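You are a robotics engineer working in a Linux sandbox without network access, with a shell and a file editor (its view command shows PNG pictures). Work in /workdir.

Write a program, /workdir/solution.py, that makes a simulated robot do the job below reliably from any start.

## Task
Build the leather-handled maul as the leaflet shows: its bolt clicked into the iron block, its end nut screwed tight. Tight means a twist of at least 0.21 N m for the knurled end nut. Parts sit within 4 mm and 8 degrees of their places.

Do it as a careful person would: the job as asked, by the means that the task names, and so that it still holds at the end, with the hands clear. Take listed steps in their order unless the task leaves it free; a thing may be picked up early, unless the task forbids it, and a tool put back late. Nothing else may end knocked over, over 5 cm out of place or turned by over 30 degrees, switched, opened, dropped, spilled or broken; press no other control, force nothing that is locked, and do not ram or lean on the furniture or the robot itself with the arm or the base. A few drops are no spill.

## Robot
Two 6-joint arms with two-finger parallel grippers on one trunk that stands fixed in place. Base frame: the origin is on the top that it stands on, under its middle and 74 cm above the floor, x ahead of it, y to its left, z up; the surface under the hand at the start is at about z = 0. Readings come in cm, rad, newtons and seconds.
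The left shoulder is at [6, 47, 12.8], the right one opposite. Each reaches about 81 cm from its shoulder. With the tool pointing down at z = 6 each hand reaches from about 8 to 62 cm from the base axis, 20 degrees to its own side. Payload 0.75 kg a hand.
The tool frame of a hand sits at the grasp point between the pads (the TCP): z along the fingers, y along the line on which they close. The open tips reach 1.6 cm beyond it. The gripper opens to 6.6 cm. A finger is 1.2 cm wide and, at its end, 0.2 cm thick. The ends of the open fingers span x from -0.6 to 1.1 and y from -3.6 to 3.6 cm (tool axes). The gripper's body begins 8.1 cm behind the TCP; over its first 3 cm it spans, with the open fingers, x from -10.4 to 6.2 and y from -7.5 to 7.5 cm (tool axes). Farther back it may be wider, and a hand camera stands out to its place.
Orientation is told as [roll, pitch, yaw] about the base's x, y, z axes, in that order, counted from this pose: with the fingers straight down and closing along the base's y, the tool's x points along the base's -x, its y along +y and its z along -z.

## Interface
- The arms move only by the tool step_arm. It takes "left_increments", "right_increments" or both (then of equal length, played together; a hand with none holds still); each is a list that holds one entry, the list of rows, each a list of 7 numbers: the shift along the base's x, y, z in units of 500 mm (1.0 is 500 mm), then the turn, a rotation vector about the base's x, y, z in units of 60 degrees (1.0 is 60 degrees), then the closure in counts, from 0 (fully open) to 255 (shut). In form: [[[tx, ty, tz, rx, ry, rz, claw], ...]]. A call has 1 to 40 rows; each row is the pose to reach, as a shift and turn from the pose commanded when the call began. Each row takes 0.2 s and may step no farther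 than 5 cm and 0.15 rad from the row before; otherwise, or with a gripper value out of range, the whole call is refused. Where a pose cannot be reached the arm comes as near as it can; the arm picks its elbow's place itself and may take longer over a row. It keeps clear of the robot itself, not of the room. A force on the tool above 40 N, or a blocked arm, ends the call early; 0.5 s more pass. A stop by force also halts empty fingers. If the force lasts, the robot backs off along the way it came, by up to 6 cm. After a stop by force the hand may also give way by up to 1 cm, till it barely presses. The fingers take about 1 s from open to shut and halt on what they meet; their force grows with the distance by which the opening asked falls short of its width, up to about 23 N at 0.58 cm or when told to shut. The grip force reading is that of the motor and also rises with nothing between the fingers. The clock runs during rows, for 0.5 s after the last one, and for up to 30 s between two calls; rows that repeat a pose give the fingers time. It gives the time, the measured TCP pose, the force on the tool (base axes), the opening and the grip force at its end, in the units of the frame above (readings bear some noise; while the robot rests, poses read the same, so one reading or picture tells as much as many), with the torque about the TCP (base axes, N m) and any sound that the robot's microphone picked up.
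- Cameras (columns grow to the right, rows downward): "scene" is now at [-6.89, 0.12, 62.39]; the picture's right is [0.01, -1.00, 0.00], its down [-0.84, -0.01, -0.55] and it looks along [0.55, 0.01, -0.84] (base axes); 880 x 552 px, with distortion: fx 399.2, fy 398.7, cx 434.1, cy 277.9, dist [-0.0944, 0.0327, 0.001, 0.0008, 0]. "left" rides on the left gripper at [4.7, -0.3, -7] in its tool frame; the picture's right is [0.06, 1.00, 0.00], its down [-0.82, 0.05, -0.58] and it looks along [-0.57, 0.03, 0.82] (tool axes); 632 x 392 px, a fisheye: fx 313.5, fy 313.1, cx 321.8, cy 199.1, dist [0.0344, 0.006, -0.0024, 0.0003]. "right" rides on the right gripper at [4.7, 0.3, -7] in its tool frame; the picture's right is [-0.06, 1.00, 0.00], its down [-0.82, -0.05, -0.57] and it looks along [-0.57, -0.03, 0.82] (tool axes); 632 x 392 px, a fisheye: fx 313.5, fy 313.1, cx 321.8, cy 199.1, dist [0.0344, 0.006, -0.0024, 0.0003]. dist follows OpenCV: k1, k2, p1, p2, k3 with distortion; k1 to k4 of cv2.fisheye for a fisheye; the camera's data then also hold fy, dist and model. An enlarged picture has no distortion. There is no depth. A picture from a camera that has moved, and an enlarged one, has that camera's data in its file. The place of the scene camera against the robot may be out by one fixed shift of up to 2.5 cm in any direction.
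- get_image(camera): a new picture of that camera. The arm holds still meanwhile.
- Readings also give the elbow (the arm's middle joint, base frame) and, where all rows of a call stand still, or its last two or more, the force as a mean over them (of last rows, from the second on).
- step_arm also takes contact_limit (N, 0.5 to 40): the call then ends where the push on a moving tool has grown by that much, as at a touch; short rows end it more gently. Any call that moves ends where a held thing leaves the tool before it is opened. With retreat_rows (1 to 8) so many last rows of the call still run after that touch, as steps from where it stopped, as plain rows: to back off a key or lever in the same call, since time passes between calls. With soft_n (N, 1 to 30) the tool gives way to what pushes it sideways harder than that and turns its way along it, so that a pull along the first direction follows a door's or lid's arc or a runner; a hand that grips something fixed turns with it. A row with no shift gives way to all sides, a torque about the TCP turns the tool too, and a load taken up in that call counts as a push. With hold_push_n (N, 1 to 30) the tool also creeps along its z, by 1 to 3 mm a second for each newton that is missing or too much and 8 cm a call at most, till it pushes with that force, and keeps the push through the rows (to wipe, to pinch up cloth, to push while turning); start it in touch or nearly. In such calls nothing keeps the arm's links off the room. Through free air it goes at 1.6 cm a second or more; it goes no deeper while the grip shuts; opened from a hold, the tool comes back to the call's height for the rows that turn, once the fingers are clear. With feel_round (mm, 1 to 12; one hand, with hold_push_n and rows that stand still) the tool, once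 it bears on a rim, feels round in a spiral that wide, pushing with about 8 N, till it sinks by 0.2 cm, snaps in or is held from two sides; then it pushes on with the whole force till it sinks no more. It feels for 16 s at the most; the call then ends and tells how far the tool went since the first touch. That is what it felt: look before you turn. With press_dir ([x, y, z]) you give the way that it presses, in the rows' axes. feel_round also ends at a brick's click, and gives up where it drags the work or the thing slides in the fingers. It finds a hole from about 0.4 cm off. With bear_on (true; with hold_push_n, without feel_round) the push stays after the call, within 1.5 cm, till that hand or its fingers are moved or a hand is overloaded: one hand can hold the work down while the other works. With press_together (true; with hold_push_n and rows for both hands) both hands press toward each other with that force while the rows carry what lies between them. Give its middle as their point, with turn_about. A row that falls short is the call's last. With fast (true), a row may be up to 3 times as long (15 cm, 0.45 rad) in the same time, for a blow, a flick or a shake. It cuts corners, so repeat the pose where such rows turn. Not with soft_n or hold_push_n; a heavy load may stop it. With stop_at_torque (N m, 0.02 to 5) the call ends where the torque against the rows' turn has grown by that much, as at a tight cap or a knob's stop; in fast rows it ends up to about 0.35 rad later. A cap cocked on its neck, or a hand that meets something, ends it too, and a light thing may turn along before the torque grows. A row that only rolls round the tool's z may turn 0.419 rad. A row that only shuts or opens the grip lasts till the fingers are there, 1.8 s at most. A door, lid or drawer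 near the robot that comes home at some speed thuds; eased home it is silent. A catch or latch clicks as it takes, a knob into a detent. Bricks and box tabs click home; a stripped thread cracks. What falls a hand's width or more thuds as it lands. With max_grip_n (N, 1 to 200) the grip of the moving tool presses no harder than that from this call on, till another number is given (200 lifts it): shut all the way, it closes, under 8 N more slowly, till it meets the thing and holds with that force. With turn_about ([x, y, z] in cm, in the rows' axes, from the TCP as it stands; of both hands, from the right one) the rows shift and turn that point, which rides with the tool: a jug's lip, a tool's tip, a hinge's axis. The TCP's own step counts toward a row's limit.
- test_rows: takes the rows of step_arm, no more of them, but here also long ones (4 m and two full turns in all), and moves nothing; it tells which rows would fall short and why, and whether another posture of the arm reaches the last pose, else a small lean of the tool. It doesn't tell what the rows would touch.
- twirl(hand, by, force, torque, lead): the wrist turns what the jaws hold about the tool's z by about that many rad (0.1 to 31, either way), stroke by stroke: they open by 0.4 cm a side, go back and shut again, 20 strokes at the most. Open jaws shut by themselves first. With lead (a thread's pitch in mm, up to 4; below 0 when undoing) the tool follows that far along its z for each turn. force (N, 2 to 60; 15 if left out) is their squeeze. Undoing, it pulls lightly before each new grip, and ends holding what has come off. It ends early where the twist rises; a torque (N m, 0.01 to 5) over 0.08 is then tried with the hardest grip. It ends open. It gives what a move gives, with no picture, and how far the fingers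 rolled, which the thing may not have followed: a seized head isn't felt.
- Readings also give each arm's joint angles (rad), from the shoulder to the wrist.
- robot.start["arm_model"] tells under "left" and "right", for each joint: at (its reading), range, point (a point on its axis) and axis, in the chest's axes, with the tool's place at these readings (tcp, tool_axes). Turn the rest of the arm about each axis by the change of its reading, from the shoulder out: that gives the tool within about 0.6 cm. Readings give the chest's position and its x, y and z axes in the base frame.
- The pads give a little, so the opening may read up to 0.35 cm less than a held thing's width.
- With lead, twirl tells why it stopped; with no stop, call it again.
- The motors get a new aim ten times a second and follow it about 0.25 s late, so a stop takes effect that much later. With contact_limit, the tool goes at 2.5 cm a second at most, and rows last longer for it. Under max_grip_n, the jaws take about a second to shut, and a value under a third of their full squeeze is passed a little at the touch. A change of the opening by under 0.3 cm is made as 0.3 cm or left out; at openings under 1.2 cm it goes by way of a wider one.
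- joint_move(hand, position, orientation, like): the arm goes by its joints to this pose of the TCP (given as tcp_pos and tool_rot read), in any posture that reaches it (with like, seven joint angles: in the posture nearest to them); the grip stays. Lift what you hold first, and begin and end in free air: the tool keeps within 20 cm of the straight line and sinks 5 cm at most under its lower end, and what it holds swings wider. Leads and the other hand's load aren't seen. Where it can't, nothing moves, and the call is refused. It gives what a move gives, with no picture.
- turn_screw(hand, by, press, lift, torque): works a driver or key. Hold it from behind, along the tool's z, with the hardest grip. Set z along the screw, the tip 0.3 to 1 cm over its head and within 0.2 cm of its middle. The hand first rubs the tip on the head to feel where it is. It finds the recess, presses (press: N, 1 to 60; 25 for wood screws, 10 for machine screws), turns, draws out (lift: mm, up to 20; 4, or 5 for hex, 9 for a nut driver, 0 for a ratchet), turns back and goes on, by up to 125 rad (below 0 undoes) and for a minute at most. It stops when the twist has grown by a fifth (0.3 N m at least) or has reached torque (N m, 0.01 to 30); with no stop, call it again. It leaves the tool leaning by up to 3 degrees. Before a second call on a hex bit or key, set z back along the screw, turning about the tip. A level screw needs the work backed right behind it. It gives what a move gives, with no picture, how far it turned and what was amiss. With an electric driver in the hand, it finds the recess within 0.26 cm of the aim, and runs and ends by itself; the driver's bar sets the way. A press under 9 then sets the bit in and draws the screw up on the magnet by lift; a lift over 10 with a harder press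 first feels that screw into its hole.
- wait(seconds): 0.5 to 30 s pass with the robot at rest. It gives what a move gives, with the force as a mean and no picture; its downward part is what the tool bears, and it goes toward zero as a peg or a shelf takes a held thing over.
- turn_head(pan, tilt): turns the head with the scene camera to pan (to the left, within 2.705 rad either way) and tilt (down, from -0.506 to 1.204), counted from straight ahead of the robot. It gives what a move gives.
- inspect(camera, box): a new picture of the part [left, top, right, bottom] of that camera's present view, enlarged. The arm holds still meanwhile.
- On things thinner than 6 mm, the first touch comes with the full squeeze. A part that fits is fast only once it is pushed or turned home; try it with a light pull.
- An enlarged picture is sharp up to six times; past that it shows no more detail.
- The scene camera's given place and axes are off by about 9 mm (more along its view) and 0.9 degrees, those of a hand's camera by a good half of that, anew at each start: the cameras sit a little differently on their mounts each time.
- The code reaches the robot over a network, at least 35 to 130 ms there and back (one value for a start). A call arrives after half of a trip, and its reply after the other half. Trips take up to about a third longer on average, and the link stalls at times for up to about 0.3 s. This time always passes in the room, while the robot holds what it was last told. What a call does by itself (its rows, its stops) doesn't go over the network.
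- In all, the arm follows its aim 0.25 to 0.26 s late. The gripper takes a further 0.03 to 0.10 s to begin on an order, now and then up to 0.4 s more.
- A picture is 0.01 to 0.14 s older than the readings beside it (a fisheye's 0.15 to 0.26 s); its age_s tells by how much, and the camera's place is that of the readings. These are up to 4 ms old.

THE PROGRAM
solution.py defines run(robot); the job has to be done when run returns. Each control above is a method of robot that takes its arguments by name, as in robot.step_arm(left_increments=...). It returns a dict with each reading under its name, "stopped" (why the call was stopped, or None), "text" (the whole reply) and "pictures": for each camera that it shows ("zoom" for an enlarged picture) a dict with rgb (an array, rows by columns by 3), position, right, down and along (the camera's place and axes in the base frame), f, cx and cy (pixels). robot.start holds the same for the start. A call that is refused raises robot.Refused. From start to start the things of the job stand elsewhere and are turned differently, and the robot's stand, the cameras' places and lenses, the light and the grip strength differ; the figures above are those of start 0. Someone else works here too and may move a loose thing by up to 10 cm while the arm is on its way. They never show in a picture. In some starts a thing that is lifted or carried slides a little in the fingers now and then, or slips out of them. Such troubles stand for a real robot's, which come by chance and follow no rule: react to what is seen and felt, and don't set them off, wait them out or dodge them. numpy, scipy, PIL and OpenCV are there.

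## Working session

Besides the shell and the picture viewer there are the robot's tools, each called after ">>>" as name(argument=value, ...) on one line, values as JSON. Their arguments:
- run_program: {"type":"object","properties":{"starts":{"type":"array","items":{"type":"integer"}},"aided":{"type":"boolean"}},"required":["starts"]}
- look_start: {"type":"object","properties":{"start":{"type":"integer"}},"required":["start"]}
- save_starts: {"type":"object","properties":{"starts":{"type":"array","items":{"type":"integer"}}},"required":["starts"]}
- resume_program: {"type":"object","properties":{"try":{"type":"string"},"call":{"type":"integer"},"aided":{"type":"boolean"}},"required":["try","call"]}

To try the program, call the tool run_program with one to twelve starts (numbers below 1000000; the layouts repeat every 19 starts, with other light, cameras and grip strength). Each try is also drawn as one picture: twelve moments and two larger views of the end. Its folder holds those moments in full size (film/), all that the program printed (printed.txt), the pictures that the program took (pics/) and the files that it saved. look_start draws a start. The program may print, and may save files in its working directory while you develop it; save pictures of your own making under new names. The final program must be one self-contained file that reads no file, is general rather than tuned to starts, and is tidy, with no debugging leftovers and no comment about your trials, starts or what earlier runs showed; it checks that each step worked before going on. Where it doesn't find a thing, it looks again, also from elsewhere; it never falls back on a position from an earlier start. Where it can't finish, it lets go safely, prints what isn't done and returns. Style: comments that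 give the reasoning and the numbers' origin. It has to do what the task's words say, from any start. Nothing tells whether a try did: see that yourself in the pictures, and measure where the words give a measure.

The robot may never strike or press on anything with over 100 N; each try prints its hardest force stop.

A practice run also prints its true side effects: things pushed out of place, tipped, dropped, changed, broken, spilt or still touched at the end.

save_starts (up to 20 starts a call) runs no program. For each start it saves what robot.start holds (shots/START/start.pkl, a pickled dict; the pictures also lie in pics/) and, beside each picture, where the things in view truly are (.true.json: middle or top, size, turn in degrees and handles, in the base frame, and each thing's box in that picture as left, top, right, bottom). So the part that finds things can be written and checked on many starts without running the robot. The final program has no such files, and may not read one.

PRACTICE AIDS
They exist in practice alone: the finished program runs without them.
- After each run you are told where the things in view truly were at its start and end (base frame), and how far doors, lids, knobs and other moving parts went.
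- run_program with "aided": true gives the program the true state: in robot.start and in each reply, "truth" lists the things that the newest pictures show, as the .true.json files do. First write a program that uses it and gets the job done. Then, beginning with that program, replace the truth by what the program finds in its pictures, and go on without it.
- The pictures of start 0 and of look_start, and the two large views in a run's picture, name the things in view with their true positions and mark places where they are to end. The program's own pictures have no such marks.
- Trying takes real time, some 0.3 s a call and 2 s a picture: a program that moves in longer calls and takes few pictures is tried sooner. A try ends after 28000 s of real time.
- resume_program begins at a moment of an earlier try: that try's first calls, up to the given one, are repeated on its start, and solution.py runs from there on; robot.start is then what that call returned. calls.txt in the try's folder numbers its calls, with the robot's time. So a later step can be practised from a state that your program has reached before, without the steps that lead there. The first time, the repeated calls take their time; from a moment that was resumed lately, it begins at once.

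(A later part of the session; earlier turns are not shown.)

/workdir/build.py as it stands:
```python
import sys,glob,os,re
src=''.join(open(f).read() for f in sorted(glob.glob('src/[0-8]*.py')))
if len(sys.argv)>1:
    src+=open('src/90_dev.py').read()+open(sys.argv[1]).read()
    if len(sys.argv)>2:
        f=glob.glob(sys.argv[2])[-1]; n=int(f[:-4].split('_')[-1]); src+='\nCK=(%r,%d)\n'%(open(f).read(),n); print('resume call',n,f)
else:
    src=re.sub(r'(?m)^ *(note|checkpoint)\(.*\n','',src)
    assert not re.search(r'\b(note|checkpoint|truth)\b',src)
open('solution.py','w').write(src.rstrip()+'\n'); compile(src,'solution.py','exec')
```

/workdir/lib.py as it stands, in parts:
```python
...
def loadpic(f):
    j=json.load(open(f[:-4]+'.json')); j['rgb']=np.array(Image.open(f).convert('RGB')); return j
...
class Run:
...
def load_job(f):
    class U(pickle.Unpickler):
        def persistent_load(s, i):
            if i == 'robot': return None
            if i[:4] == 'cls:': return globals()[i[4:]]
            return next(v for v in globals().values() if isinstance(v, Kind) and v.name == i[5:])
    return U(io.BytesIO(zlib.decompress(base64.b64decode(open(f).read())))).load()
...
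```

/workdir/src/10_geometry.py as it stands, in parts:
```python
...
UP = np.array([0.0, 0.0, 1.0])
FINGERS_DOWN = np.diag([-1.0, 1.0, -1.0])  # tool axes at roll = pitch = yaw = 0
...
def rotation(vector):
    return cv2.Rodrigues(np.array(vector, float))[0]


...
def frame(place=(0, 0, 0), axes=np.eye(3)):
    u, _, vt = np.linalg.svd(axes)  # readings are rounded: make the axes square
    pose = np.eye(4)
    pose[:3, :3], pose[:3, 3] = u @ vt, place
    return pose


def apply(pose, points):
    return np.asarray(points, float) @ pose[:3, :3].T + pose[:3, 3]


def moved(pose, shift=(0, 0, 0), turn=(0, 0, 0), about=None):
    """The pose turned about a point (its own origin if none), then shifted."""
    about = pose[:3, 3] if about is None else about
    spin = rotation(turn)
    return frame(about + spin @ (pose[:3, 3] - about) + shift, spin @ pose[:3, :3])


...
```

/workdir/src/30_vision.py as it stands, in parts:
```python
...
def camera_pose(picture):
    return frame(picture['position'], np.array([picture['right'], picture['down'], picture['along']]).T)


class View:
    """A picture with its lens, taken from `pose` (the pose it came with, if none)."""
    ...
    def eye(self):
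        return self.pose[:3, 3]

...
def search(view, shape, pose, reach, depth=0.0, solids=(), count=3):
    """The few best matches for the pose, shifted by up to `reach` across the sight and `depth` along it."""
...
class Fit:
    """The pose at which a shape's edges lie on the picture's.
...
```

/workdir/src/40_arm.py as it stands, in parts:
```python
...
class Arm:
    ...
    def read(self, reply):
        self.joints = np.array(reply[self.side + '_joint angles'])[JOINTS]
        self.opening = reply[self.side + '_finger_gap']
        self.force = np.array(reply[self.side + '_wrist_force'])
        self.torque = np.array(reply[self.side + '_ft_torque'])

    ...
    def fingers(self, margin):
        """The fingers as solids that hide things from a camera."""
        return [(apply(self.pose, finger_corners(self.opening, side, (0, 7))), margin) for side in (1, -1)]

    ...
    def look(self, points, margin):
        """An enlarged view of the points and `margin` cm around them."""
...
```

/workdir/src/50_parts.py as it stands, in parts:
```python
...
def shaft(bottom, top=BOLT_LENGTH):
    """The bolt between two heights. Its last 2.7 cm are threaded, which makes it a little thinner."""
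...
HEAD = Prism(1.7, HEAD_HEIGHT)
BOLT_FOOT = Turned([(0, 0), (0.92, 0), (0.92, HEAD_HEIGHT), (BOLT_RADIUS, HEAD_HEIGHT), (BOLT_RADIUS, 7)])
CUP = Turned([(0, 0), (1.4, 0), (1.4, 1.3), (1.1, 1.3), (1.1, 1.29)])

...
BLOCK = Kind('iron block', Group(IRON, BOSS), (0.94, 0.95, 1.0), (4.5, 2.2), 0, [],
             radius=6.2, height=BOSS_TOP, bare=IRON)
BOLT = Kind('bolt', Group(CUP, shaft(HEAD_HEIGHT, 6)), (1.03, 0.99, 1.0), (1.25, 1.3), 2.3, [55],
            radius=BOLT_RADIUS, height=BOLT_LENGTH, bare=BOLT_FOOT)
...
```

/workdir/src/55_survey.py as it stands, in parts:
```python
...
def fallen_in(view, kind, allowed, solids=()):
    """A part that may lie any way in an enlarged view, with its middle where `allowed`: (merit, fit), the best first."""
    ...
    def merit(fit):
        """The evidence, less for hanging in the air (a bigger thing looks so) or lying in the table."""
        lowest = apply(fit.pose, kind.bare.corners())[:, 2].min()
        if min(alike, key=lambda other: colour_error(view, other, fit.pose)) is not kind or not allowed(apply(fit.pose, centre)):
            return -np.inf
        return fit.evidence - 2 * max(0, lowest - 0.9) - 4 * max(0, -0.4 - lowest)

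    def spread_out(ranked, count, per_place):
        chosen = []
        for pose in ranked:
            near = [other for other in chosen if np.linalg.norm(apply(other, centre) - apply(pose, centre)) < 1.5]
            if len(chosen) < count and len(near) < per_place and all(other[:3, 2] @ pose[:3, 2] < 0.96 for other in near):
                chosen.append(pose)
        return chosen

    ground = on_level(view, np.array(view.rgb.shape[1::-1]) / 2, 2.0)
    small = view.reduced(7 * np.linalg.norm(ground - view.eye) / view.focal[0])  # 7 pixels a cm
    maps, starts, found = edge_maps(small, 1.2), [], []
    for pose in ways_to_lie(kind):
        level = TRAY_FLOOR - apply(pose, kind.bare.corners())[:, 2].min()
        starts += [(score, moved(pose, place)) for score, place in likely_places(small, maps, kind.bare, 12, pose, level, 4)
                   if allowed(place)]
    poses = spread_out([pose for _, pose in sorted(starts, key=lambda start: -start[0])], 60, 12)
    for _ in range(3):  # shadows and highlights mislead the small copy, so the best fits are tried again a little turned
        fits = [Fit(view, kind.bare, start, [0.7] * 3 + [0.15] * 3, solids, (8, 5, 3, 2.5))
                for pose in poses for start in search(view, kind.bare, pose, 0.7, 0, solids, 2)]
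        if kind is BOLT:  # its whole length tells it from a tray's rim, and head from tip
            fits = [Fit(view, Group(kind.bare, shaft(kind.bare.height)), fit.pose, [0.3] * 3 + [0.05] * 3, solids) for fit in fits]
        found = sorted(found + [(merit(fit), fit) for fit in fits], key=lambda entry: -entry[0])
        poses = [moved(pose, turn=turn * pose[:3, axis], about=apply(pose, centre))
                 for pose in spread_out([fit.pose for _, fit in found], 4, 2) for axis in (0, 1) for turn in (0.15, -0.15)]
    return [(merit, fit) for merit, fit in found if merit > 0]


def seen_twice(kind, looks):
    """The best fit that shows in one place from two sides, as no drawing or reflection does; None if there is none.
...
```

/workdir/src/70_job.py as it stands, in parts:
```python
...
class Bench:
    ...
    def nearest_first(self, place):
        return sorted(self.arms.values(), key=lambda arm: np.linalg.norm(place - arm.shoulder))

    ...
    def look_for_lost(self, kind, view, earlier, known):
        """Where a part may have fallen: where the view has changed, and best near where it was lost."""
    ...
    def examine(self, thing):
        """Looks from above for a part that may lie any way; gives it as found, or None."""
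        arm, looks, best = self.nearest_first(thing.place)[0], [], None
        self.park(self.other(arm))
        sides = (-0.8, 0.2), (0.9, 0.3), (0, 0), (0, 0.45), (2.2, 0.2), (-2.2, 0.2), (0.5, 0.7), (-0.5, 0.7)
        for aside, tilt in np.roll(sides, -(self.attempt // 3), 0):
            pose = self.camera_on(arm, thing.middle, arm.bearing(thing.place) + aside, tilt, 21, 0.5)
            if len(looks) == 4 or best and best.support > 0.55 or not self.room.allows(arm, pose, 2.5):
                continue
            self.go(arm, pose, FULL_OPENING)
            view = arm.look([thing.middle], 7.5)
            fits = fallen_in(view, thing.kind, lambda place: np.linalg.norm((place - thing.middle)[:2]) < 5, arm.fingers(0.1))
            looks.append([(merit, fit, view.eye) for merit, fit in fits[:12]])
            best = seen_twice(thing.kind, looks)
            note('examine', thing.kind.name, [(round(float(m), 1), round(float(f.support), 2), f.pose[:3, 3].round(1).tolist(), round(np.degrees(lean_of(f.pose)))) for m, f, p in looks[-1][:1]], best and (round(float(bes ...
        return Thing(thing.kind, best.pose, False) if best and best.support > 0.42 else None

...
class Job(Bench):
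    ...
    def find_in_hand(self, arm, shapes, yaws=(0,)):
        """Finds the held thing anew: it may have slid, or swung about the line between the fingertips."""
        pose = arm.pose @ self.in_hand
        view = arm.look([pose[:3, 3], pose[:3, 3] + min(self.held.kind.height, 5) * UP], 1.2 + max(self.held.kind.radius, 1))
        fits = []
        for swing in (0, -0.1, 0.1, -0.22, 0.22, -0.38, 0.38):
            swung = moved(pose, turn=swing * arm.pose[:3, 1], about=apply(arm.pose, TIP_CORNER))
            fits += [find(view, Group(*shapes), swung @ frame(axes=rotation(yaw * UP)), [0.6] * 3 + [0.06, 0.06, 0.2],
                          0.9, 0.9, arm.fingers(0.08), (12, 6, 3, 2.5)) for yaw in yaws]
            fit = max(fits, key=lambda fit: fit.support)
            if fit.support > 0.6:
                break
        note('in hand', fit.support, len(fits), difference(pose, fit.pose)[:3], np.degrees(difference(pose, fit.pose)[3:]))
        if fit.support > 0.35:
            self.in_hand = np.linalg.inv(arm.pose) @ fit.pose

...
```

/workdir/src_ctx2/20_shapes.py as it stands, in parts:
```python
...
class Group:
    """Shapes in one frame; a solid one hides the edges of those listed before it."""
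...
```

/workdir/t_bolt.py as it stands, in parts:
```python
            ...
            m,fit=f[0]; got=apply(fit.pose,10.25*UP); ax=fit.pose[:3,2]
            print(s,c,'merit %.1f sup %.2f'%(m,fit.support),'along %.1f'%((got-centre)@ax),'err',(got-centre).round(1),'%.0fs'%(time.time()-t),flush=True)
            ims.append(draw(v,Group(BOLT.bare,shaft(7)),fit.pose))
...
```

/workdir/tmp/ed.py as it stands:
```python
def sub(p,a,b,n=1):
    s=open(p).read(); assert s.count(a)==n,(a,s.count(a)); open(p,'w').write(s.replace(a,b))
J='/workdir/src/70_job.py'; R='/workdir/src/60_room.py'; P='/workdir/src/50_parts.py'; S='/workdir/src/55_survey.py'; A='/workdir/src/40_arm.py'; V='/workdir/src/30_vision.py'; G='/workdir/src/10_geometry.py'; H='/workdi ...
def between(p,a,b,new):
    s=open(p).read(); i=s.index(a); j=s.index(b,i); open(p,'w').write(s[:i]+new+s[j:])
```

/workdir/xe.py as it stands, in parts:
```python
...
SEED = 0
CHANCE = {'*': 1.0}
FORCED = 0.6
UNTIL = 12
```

View /workdir/tmp/b0.png

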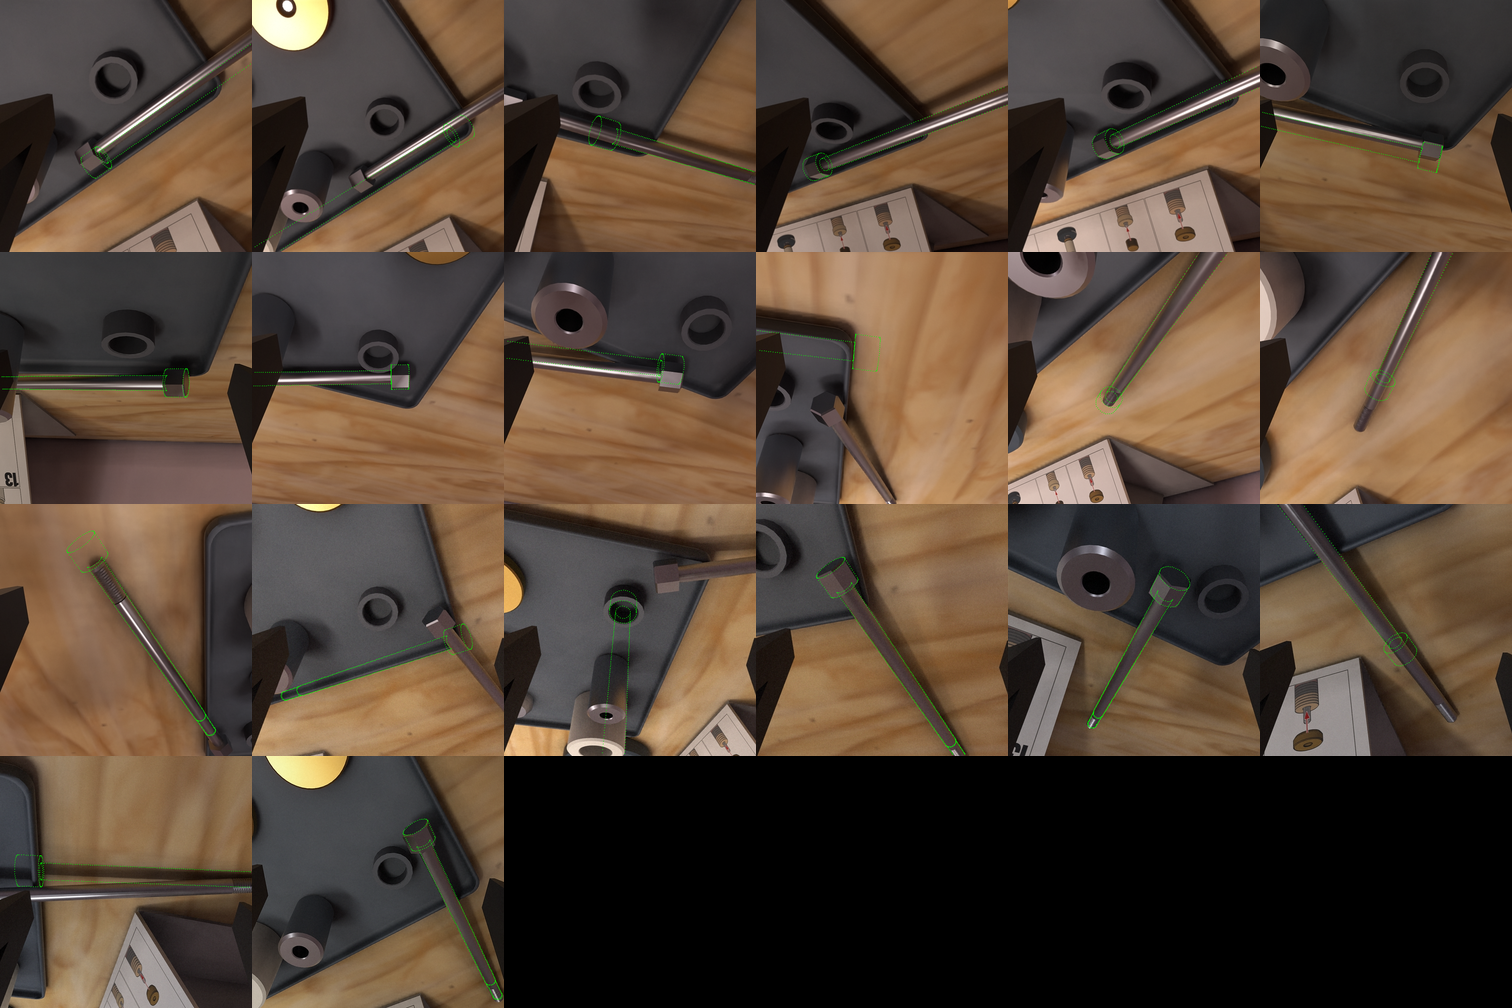

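```bash
cd /workdir && cp src/55_survey.py tmp/55_before.py && python3 - <<'EOF'
exec(open('/workdir/tmp/ed.py').read())
sub(S,'''    for _ in range(3):  # shadows and highlights mislead the small copy, so the best fits are tried again a little turned
        fits = [Fit(view, kind.bare, start, [0.7] * 3 + [0.15] * 3, solids, (8, 5, 3, 2.5))
                for pose in poses for start in search(view, kind.bare, pose, 0.7, 0, solids, 2)]
        if kind is BOLT:  # its whole length tells it from a tray's rim, and head from tip
            fits = [Fit(view, Group(kind.bare, shaft(kind.bare.height)), fit.pose, [0.3] * 3 + [0.05] * 3, solids) for fit in fits]
        found = sorted(found + [(merit(fit), fit) for fit in fits], key=lambda entry: -entry[0])
        poses = [moved(pose, turn=turn * pose[:3, axis], about=apply(pose, centre))
                 for pose in spread_out([fit.pose for _, fit in found], 4, 2) for axis in (0, 1) for turn in (0.15, -0.15)]
''','''    for _ in range(3):  # shadows and highlights mislead the small copy, so the best fits are tried again a little turned
        fits = [Fit(view, kind.bare, start, [0.7] * 3 + [0.15] * 3, solids, (8, 5, 3, 2.5))
                for pose in poses for start in search(view, kind.bare, pose, 0.7, 0, solids, 2)]
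        if kind is BOLT:  # its whole length tells it from a tray's rim, and head from tip
            fits = [Fit(view, WHOLE_BOLT, fit.pose, [0.3] * 3 + [0.05] * 3, solids) for fit in fits]
        found = sorted(found + [(merit(fit), fit) for fit in fits], key=lambda entry: -entry[0])
        best = spread_out([fit.pose for _, fit in found], 4, 2)
        poses = [moved(pose, turn=turn * pose[:3, axis], about=apply(pose, centre))
                 for pose in best for axis in (0, 1) for turn in (0.15, -0.15)]
        if kind is BOLT and best:  # and its head may be anywhere along the line that was found
            poses += [best[0] @ frame(along * UP, way) for along in range(-10, 25) for way in (np.eye(3), FINGERS_DOWN)]
''')
sub(P,"CUP = Turned","WHOLE_BOLT = Group(BOLT_FOOT, shaft(BOLT_FOOT.height))\nCUP = Turned")
EOF
(python3 t_bolt.py 0 13 > tmp/o0 2>&1 & python3 t_bolt.py 1 13 > tmp/o1 2>&1; wait); sort -n -k1 -k2 tmp/o0 tmp/o1
```

```text
43 75 merit 9.6 sup 0.55 along -0.1 err [ 1.4 -0.3 -1.3] 17s
43 77 merit 19.5 sup 0.77 along 3.3 err [ 0.1 -3.3 -0.1] 16s
43 98 merit 14.9 sup 0.61 along 6.0 err [-0.9 -5.1  3.1] 14s
43 100 merit 22.5 sup 0.70 along 1.4 err [-0.  -1.4  0.1] 15s
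43 125 merit 21.7 sup 0.85 along -0.6 err [0.2 0.6 0.1] 14s
43 127 merit 5.8 sup 0.49 along -6.9 err [-6.9  0.3 -0.9] 13s
43 129 merit 18.4 sup 0.68 along 0.6 err [0.1 0.6 0.2] 16s
43 156 merit 19.6 sup 0.78 along 2.7 err [ 0.  -2.7 -0. ] 15s
43 158 merit 14.1 sup 0.67 along 0.3 err [-0.   0.3  0.2] 17s
45 75 merit 10.5 sup 0.58 along 1.9 err [ 1.3 -1.6 -1.3] 21s
45 77 merit 11.9 sup 0.69 along 0.4 err [ 1.4  0.5 -1.1] 15s
45 79 merit 10.5 sup 0.67 along 0.1 err [ 0.2 -0.   0.1] 19s
45 81 merit 14.7 sup 0.63 along 0.7 err [0.  0.7 0.2] 16s
46 76 merit 14.4 sup 0.55 along 1.8 err [-0.2  1.7 -1.3] 19s
46 78 merit 10.7 sup 0.67 along 0.3 err [ 0.3 -0.2 -0.1] 18s
46 113 merit 10.6 sup 0.60 along 0.6 err [ 0.4 -0.4 -1. ] 21s
46 115 merit 11.4 sup 0.70 along 0.3 err [ 0.3 -0.2 -0.2] 17s
46 145 merit 8.7 sup 0.62 along 0.2 err [ 0.4 -0.  -0.4] 16s
46 147 merit 5.2 sup 0.59 along 1.4 err [ 0.4 -1.3 -0.2] 16s
46 173 merit 15.9 sup 0.76 along 0.5 err [ 0.2 -0.4 -0.1] 16s
46 175 merit 11.3 sup 0.53 along -1.2 err [ 0.6 -1.1 -0.6] 19s
46 177 merit 18.9 sup 0.57 along 0.3 err [ 0.1 -0.2 -0.1] 18s
46 179 merit 11.2 sup 0.52 along -1.5 err [ 0.6 -1.4 -0.3] 18s
46 213 merit 15.2 sup 0.74 along 0.3 err [ 0.1 -0.2 -0. ] 16s
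46 215 merit 4.3 sup 0.46 along -1.7 err [ 1.  -1.6 -1.1] 21s
46 218 merit 10.4 sup 0.64 along 0.2 err [-0.2  0.2  0.1] 21s
47 89 merit 7.2 sup 0.62 along 0.7 err [0.6 0.6 0.3] 18s
47 91 merit 5.8 sup 0.53 along 0.7 err [ 0.6  0.5 -0.2] 20s
47 93 merit 6.8 sup 0.51 along -10.7 err [-11.1  -0.4   1.1] 16s
47 95 merit 10.3 sup 0.50 along -9.2 err [-6.7 -9.1 -0. ] 16s
47 129 merit 17.4 sup 0.60 along -0.3 err [ 0.2  0.3 -0.1] 18s
47 131 merit 4.6 sup 0.39 along -1.0 err [ 0.8  0.9 -0.9] 19s
48 75 merit 9.0 sup 0.62 along 8.3 err [ 6.8 -2.2  5.2] 18s
48 77 merit 9.5 sup 0.55 along -0.5 err [-6.1 -0.4  0. ] 17s
48 110 merit 21.9 sup 0.69 along 1.2 err [-1.3  0.5  0.2] 20s
48 112 merit 14.8 sup 0.54 along -0.5 err [0.3 0.9 0.1] 19s
48 114 merit 20.6 sup 0.87 along 0.1 err [-0.   0.6  0. ] 16s
48 116 merit 20.3 sup 0.64 along 1.0 err [-1.1  0.6  0.1] 19s
49 89 merit 11.1 sup 0.60 along 0.9 err [ 0.7 -0.5 -1.2] 19s
49 91 merit 5.5 sup 0.41 along 0.4 err [-0.3 -0.  -0.5] 19s
```

```bash
cd /workdir && python3 - <<'EOF'
exec(open('/workdir/tmp/ed.py').read())
sub(S,'''        return fit.evidence - 2 * max(0, lowest - 0.9) - 4 * max(0, -0.4 - lowest)
''','''        evidence = fit.evidence
        if kind is BOLT:  # its head counts more, or any two long edges would do
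            evidence += 4 * max(Fit(view, HEAD, fit.pose @ frame(axes=rotation(yaw * UP)), [0.1] * 6, solids, (4, 2.5)).evidence
                                for yaw in (0, 0.35, 0.7))
        return evidence - 2 * max(0, lowest - 0.9) - 4 * max(0, -0.4 - lowest)
''')
EOF
sed -i "s/'along %.1f'%((got-centre)@ax),/'along %.1f'%((got-centre)@ax),'dir %d'%np.degrees(np.arctan2(ax[1],ax[0])),/" t_bolt.py
(python3 t_bolt.py 0 13 > tmp/o0 2>&1 & python3 t_bolt.py 1 13 > tmp/o1 2>&1; wait); sort -n -k1 -k2 tmp/o0 tmp/o1
```

```text
43 75 merit 26.8 sup 0.54 along 0.2 dir 89 err [0.1 0.2 0.1] 22s
43 77 merit 33.7 sup 0.73 along 0.0 dir 88 err [0.  0.  0.1] 21s
43 98 merit 19.5 sup 0.35 along 0.1 dir 85 err [ 0.9 -0.   0.2] 21s
43 100 merit 33.0 sup 0.86 along 0.0 dir 86 err [-0.   0.   0.2] 20s
43 125 merit 22.8 sup 0.81 along 3.6 dir 85 err [ 0.4  3.6 -0.1] 20s
43 127 merit 13.9 sup 0.55 along 8.3 dir 178 err [-8.3  0.4 -0.8] 20s
43 129 merit 36.8 sup 0.68 along 0.6 dir 88 err [0.1 0.6 0.2] 21s
43 156 merit 30.5 sup 0.70 along 1.4 dir 91 err [-0.1  1.4  0.3] 19s
43 158 merit 35.7 sup 0.67 along 0.2 dir 90 err [-0.   0.2  0.2] 20s
45 75 merit 28.7 sup 0.55 along 0.1 dir -72 err [ 0.6  0.2 -0.7] 22s
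45 77 merit 7.7 sup 0.37 along 7.1 dir -102 err [-3.4 -5.5  3.9] 19s
45 79 merit 31.0 sup 0.67 along 0.1 dir -74 err [ 0.2 -0.   0.1] 21s
45 81 merit 35.9 sup 0.79 along 0.3 dir -72 err [ 0.7 -0.1 -0.1] 19s
46 76 merit 32.1 sup 0.66 along 0.2 dir -69 err [ 0.2 -0.2 -0.2] 22s
46 78 merit 28.3 sup 0.67 along 0.3 dir -68 err [ 0.3 -0.2 -0.1] 20s
46 113 merit 22.4 sup 0.33 along 0.2 dir -66 err [ 0.2 -0.2  0.3] 23s
46 115 merit 31.9 sup 0.70 along 0.3 dir -66 err [ 0.3 -0.2 -0.2] 18s
46 145 merit 26.7 sup 0.62 along 0.2 dir -65 err [ 0.4 -0.  -0.4] 18s
46 147 merit 24.5 sup 0.65 along 0.8 dir -67 err [ 0.3 -0.7 -0.1] 19s
46 173 merit 17.0 sup 0.64 along 0.7 dir 109 err [-0.1  0.8 -0.2] 19s
46 175 merit 7.4 sup 0.62 along 2.7 dir -66 err [ 1.3 -2.3 -1.2] 21s
46 177 merit 5.9 sup 0.48 along 8.0 dir 97 err [-2.4  7.3 -2.9] 23s
46 179 merit 6.2 sup 0.43 along 8.6 dir -90 err [-3.  -8.6 -0.8] 18s
46 213 merit 17.5 sup 0.65 along -0.1 dir 115 err [-0.1 -0.2  0.1] 20s
46 215 merit 33.3 sup 0.58 along 0.3 dir -68 err [ 0.1 -0.2 -0.1] 22s
46 218 merit 14.0 sup 0.61 along 1.9 dir 111 err [-0.8  1.7  0.3] 24s
47 89 merit 19.9 sup 0.62 along 0.7 dir 19 err [0.6 0.6 0.2] 21s
47 91 merit 21.3 sup 0.53 along 0.3 dir 18 err [0.3 0.3 0. ] 24s
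47 93 merit 8.2 sup 0.35 along 8.6 dir 93 err [-10.9  -4.8   9.5] 22s
47 95 merit 12.4 sup 0.54 along 0.7 dir 19 err [ 0.5  0.4 -0.2] 21s
47 129 merit 33.6 sup 0.67 along 0.4 dir 18 err [ 0.3  0.3 -0.1] 24s
47 131 merit 13.7 sup 0.49 along 0.6 dir 18 err [ 0.5  0.4 -0.1] 25s
48 75 merit 14.4 sup 0.56 along 0.4 dir 12 err [ 0.1  1.2 -0.7] 25s
48 77 merit 20.7 sup 0.52 along 15.8 dir -119 err [ -3.5 -16.2   2.3] 20s
48 110 merit 16.8 sup 0.57 along 14.0 dir -115 err [ -0.3 -15.5   0.9] 19s
48 112 merit 17.6 sup 0.52 along 15.6 dir -82 err [  4.3 -15.2  -1.2] 19s
48 114 merit 15.4 sup 0.40 along 5.5 dir 2 err [ 5.2  2.2 -1.5] 20s
48 116 merit 25.2 sup 0.65 along 1.1 dir -167 err [-1.2  0.5  0.1] 25s
49 89 merit 27.9 sup 0.64 along 0.3 dir -6 err [ 0.2 -0.4 -0.2] 23s
49 91 merit 20.2 sup 0.60 along 0.0 dir -6 err [-0.  -0.6  0.2] 21s
```

```bash
cd /workdir && python3 - <<'EOF'
exec(open('/workdir/tmp/ed.py').read())
sub(J,'''            view = arm.look([thing.middle], 7.5)
            fits = fallen_in(view, thing.kind, lambda place: np.linalg.norm((place - thing.middle)[:2]) < 5, arm.fingers(0.1))
''','''            view = arm.look([thing.middle], 7.3 + 0.1 * thing.kind.height)
            fits = fallen_in(view, thing.kind, near, arm.fingers(0.1))
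''')
sub(J,'''        arm, looks, best = self.nearest_first(thing.place)[0], [], None
''','''        def near(place):
            return np.linalg.norm((place - thing.middle)[:2]) < 4.5 + 0.35 * thing.kind.height

        arm, looks, best = self.nearest_first(thing.place)[0], [], None
''')
EOF
cat > t_bolt2.py <<'EOF'
from lib import *
import re,lib
for s in map(int,sys.argv[1:]):
    R=Run('027_start%d'%s); job=load_job(glob.glob(R.dir+'/ck_cal*')[0]); txt=open(R.dir+'/notes.txt').read()
    centre=np.array(eval(re.search(r'examine bolt .*\[\(\[([^\]]*)\]',txt).group(1)))
    calls=[int(c) for c in re.findall(r'\[(\d+)\] lost bolt',txt)[:3]]; first=sorted(R.files)[:3]
    job.lost[BOLT]=np.array([30,25,10.]); known=[t for t in job.room.things if t.kind not in (BOLT,BLOCK)]
    for k in (0,2):
        p=loadpic(R.files[calls[k]]); v=View(p,moved(camera_pose(p),job.head_error)); t=time.time()
        f=job.look_for_lost(BOLT,v,View(loadpic(R.files[first[k]])),known)
        print(s,k,[(round(float(sc),2),(apply(th.pose,10.25*UP)-centre).round(1).tolist(),round(np.degrees(np.arctan2(th.pose[1,2],th.pose[0,2])))) for sc,th in f],'%.0fs'%(time.time()-t),flush=True)
EOF
(python3 t_bolt2.py 43 45 46 > tmp/o0 2>&1 & python3 t_bolt2.py 47 48 49 > tmp/o1 2>&1; wait); cat tmp/o0 tmp/o1
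```

```text
43 0 [(0.72, [-1.0, -0.0, 2.1], 98), (0.61, [1.5, 5.2, -2.5], 80), (0.44, [0.9, 2.5, -2.3], 86), (0.18, [2.0, -15.7, -0.3], -81)] 16s
43 2 [(0.62, [-1.4, 1.3, 1.9], 97), (0.55, [-0.5, -1.5, 0.3], -83), (0.38, [-0.4, -5.6, -0.7], -91), (0.38, [-1.4, 4.4, 2.0], 96)] 22s
45 0 [(0.64, [-0.2, -0.4, 0.1], -70), (0.16, [-2.2, -0.6, 2.7], 118), (0.34, [-0.8, 7.7, -1.9], 84), (0.14, [1.4, 12.2, 1.7], 37)] 18s
45 2 [(0.64, [-0.2, -0.6, 0.3], -73), (0.22, [-1.1, 0.5, 1.1], 108), (0.37, [2.3, -8.7, -0.7], -65), (0.31, [0.7, -3.2, -0.1], -74)] 20s
46 0 [(0.59, [0.7, 5.6, -3.2], 93), (0.39, [2.1, -1.0, -1.2], -61), (0.45, [1.3, 1.6, -1.5], 116), (0.3, [1.5, 8.9, -3.2], 80)] 16s
46 2 [(0.56, [1.8, 1.2, -0.9], -64), (0.49, [2.0, 1.6, -0.9], 115), (0.41, [0.7, 5.5, -2.5], 98), (0.38, [1.0, 0.3, -0.1], 107)] 22s
47 0 [] 2s
47 2 [(0.45, [2.2, 0.3, 0.9], 15), (0.36, [-15.2, -2.5, 1.5], -177), (0.17, [-1.6, -1.0, 0.7], 34), (0.14, [4.6, 1.2, 1.2], 18)] 17s
48 0 [(0.63, [1.9, 0.9, 0.8], 9), (0.43, [-5.1, 9.2, -4.0], 57), (0.2, [6.0, 2.2, -1.2], 11), (0.09, [-14.1, -0.1, 0.5], 165)] 16s
48 2 [(0.66, [1.7, 0.9, -0.2], 11), (0.34, [4.4, 1.7, -1.7], 12), (0.19, [-5.9, 10.0, -2.6], 64), (0.17, [7.0, 2.1, -1.5], 13)] 18s
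49 0 [(0.48, [0.1, -1.9, 2.6], -24), (0.2, [-0.5, 0.1, -0.6], 176), (0.5, [3.2, 0.9, -3.0], 4), (0.31, [-7.3, 6.1, -2.4], 76)] 19s
49 2 [(0.55, [0.3, -0.8, -0.5], -5), (0.46, [3.9, -0.6, -2.1], 0), (0.02, [-1.8, -1.1, 0.5], 177), (0.24, [-15.4, 0.6, 1.7], -177)] 20s
```

```bash
cd /workdir && python3 build.py xe.py
```

```text
(no output)
```

>>> run_program(starts=[46,48,49,43], aided=true)

```text
start 46: the program ran to its end; ended at 322 s after 122 calls; force stops 0; side effects: none; picture: runs/028_start46/film.png
truly, at the start (base frame, cm): iron block middle [28.2, 0.8, 1.8], turned 102.0 degrees; nylon maul head middle [25.1, 16.0, 3.2], turned -90.0 degrees; brass end plate middle [15.8, 30.5, 0.9], turned -90.0 degrees; brass end plate middle [15.8, 22.5, 0.9], turned -90.0 degrees; silver ferrule middle [15.8, 15.0, 1.2], turned -90.0 degrees; steel core weight middle [25.3, 23.0, 3.1], turned -90.0 degrees; tan leather grip ring middle [24.8, -16.5, 1.2], turned -90.0 degrees; black leather grip ring middle [16.3, -16.5, 1.2], turned -90.0 degrees; black leather grip ring middle [24.8, -30.5, 1.2], turned -90.0 degrees; red leather grip ring middle [24.8, -23.5, 1.2], turned -90.0 degrees; tan leather grip ring middle [16.3, -23.5, 1.2], turned -90.0 degrees; brass pommel middle [-0.3, -29.8, 0.7], turned -127.0 degrees; long hex bolt middle [25.3, 30.5, 10.6], turned -90.0 degrees; knurled end nut middle [20.8, -37.0, 1.4], turned -90.0 degrees; leaflet middle [50.0, -14.1, 13.3], turned -91.0 degrees; head parts tray middle [20.3, 23.0, 0.9], turned -90.0 degrees
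truly, at the end (base frame, cm): iron block middle [28.3, 0.8, 1.8], turned 101.0 degrees; nylon maul head middle [25.1, 16.0, 3.2], turned -90.0 degrees; brass end plate middle [15.8, 30.5, 0.9], turned -90.0 degrees; brass end plate middle [15.8, 22.5, 0.9], turned -90.0 degrees; silver ferrule middle [15.8, 15.0, 1.2], turned -90.0 degrees; steel core weight middle [25.3, 23.0, 3.1], turned -90.0 degrees; tan leather grip ring middle [24.8, -16.5, 1.2], turned -90.0 degrees; black leather grip ring middle [16.3, -16.5, 1.2], turned -90.0 degrees; black leather grip ring middle [24.8, -30.5, 1.2], turned -90.0 degrees; red leather grip ring middle [24.8, -23.5, 1.2], turned -90.0 degrees; tan leather grip ring middle [16.3, -23.5, 1.2], turned -90.0 degrees; brass pommel middle [-0.3, -29.8, 0.7], turned -127.0 degrees; long hex bolt middle [28.3, 0.8, 12.4], turned 41.0 degrees; knurled end nut middle [20.8, -37.0, 1.4], turned -90.0 degrees; grip parts tray middle [20.3, -26.5, 0.7], turned -90.0 degrees; head parts tray middle [20.3, 23.0, 0.9], turned -90.0 degrees
Trouble: DROPPED bolt.
Trouble: the left camera does not face what it is to look at.

start 48: the program ran to its end; ended at 307 s after 122 calls; force stops 0; side effects: none; picture: runs/028_start48/film.png
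truly, at the start (base frame, cm): iron block middle [36.0, 1.4, 1.8], turned -89.0 degrees; nylon maul head middle [40.4, 16.1, 3.2], turned -90.0 degrees; brass end plate middle [31.2, 30.6, 0.9], turned -90.0 degrees; brass end plate middle [31.1, 22.6, 0.9], turned -90.0 degrees; silver ferrule middle [31.1, 15.1, 1.2], turned -90.0 degrees; steel core weight middle [40.6, 23.1, 3.1], turned -90.0 degrees; tan leather grip ring middle [39.7, -17.4, 1.2], turned -94.0 degrees; black leather grip ring middle [31.2, -16.8, 1.2], turned -94.0 degrees; black leather grip ring middle [38.7, -31.4, 1.2], turned -94.0 degrees; red leather grip ring middle [39.2, -24.4, 1.2], turned -94.0 degrees; tan leather grip ring middle [30.7, -23.8, 1.2], turned -94.0 degrees; brass pommel middle [30.2, -31.3, 1.1], turned -94.0 degrees; long hex bolt middle [40.7, 30.6, 10.6], turned -90.0 degrees; knurled end nut middle [34.3, -37.6, 1.4], turned -94.0 degrees; head parts tray middle [35.6, 23.1, 0.9], turned -90.0 degrees; grip parts tray middle [34.5, -27.1, 0.7], turned -94.0 degrees
truly, at the end (base frame, cm): iron block middle [36.0, 1.4, 1.8], turned -89.0 degrees; nylon maul head middle [40.4, 16.1, 3.2], turned -90.0 degrees; brass end plate middle [31.2, 30.6, 0.9], turned -90.0 degrees; brass end plate middle [31.1, 22.6, 0.9], turned -90.0 degrees; silver ferrule middle [31.1, 15.1, 1.2], turned -90.0 degrees; steel core weight middle [40.6, 23.1, 3.1], turned -90.0 degrees; tan leather grip ring middle [39.7, -17.4, 1.2], turned -94.0 degrees; black leather grip ring middle [31.2, -16.8, 1.2], turned -94.0 degrees; black leather grip ring middle [38.7, -31.4, 1.2], turned -94.0 degrees; red leather grip ring middle [39.2, -24.4, 1.2], turned -94.0 degrees; tan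 leather grip ring middle [30.7, -23.8, 1.2], turned -94.0 degrees; brass pommel middle [30.2, -31.3, 1.1], turned -94.0 degrees; long hex bolt middle [36.0, 1.4, 12.4], turned -28.0 degrees; knurled end nut middle [34.3, -37.6, 1.4], turned -94.0 degrees; grip parts tray middle [34.5, -27.1, 0.7], turned -94.0 degrees; head parts tray middle [35.6, 23.1, 0.9], turned -90.0 degrees
Trouble: DROPPED bolt.

start 49: the program ran to its end; ended at 285 s after 106 calls; force stops 0; side effects: none; picture: runs/028_start49/film.png
truly, at the start (base frame, cm): iron block middle [33.3, -6.0, 1.8], turned 142.0 degrees; nylon maul head middle [35.1, 11.0, 3.2], turned -90.0 degrees; brass end plate middle [25.8, 25.5, 0.9], turned -90.0 degrees; brass end plate middle [25.8, 17.5, 0.9], turned -90.0 degrees; silver ferrule middle [25.8, 10.0, 1.2], turned -90.0 degrees; steel core weight middle [35.3, 18.0, 3.1], turned -90.0 degrees; tan leather grip ring middle [34.8, -21.5, 1.2], turned -90.0 degrees; black leather grip ring middle [26.3, -21.5, 1.2], turned -90.0 degrees; black leather grip ring middle [34.8, -35.5, 1.2], turned -90.0 degrees; red leather grip ring middle [34.8, -28.5, 1.2], turned -90.0 degrees; tan leather grip ring middle [26.3, -28.5, 1.2], turned -90.0 degrees; brass pommel middle [12.6, -34.1, 0.7], turned 35.0 degrees; long hex bolt middle [35.3, 25.5, 10.6], turned -90.0 degrees; knurled end nut middle [30.8, -42.0, 1.4], turned -90.0 degrees; head parts tray middle [30.3, 18.0, 0.9], turned -90.0 degrees; leaflet middle [56.8, -1.3, 13.3], turned -94.0 degrees
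truly, at the end (base frame, cm): iron block middle [33.2, -6.0, 1.8], turned 142.0 degrees; nylon maul head middle [35.1, 11.0, 3.2], turned -90.0 degrees; brass end plate middle [25.8, 25.5, 0.9], turned -90.0 degrees; brass end plate middle [25.8, 17.5, 0.9], turned -90.0 degrees; silver ferrule middle [25.8, 10.0, 1.2], turned -90.0 degrees; steel core weight middle [35.3, 18.0, 3.1], turned -90.0 degrees; tan leather grip ring middle [34.8, -21.5, 1.2], turned -90.0 degrees; black leather grip ring middle [26.3, -21.5, 1.2], turned -90.0 degrees; black leather grip ring middle [34.8, -35.5, 1.2], turned -90.0 degrees; red leather grip ring middle [34.8, -28.5, 1.2], turned -90.0 degrees; tan leather grip ring middle [26.3, -28.5, 1.2], turned -90.0 degrees; brass pommel middle [12.6, -34.1, 0.7], turned 35.0 degrees; long hex bolt middle [33.2, -6.0, 12.4], turned 22.0 degrees; knurled end nut middle [30.8, -42.0, 1.4], turned -90.0 degrees; grip parts tray middle [30.3, -31.5, 0.7], turned -90.0 degrees; head parts tray middle [30.3, 18.0, 0.9], turned -90.0 degrees
Trouble: DROPPED bolt.

start 43: the program ran to its end; ended at 460 s after 138 calls; force stops 0; side effects: none; picture: runs/028_start43/film.png
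truly, at the start (base frame, cm): iron block middle [31.7, -7.0, 1.8], turned 103.0 degrees; nylon maul head middle [30.1, 11.0, 3.2], turned -90.0 degrees; brass end plate middle [20.8, 25.5, 0.9], turned -90.0 degrees; brass end plate middle [20.8, 17.5, 0.9], turned -90.0 degrees; silver ferrule middle [20.8, 10.0, 1.2], turned -90.0 degrees; steel core weight middle [30.3, 18.0, 3.1], turned -90.0 degrees; tan leather grip ring middle [29.2, -21.4, 1.2], turned -93.0 degrees; black leather grip ring middle [20.8, -20.9, 1.2], turned -93.0 degrees; black leather grip ring middle [28.4, -35.4, 1.2], turned -93.0 degrees; red leather grip ring middle [28.8, -28.4, 1.2], turned -93.0 degrees; tan leather grip ring middle [20.3, -27.9, 1.2], turned -93.0 degrees; brass pommel middle [19.9, -35.4, 1.1], turned -93.0 degrees; long hex bolt middle [30.3, 25.5, 10.6], turned -90.0 degrees; knurled end nut middle [24.0, -41.7, 1.4], turned -93.0 degrees; leaflet middle [51.9, 2.8, 13.3], turned -90.0 degrees; head parts tray middle [25.3, 18.0, 0.9], turned -90.0 degrees
truly, at the end (base frame, cm): iron block middle [31.7, -7.0, 1.8], turned 103.0 degrees; nylon maul head middle [30.1, 11.0, 3.2], turned -90.0 degrees; brass end plate middle [20.8, 25.5, 0.9], turned -90.0 degrees; brass end plate middle [20.8, 17.5, 0.9], turned -90.0 degrees; silver ferrule middle [20.8, 10.0, 1.2], turned -90.0 degrees; steel core weight middle [30.3, 18.0, 3.1], turned -91.0 degrees; tan leather grip ring middle [29.2, -21.4, 1.2], turned -93.0 degrees; black leather grip ring middle [20.8, -20.9, 1.2], turned -93.0 degrees; black leather grip ring middle [28.4, -35.4, 1.2], turned -93.0 degrees; red leather grip ring middle [28.8, -28.4, 1.2], turned -93.0 degrees; tan leather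 grip ring middle [20.3, -27.9, 1.2], turned -93.0 degrees; brass pommel middle [19.9, -35.4, 1.1], turned -93.0 degrees; long hex bolt middle [31.7, -7.0, 12.4], turned 163.0 degrees; knurled end nut middle [24.0, -41.7, 1.4], turned -93.0 degrees; grip parts tray middle [24.2, -31.2, 0.7], turned -93.0 degrees; head parts tray middle [25.3, 18.0, 0.9], turned -90.0 degrees
Trouble: DROPPED bolt.
Trouble: the bolt is not where it was.
```

```bash
cd /workdir && python3 - <<'EOF'
exec(open('/workdir/tmp/ed.py').read())
sub(J,'''        view = arm.look([pose[:3, 3], pose[:3, 3] + min(self.held.kind.height, 5) * UP], 1.2 + max(self.held.kind.radius, 1))
''','''        view = arm.look(apply(pose, [0 * UP, min(self.held.kind.height, 5) * UP]), 1.2 + max(self.held.kind.radius, 1))
''')
sub('/workdir/xe.py',"CHANCE = {'*': 1.0}\nFORCED = 0.6\nUNTIL = 12","CHANCE = {'*': 0.4, 'bolt': 0}\nFORCED = 0.4\nUNTIL = 0")
EOF
python3 build.py xe.py
```

```text
(no output)
```

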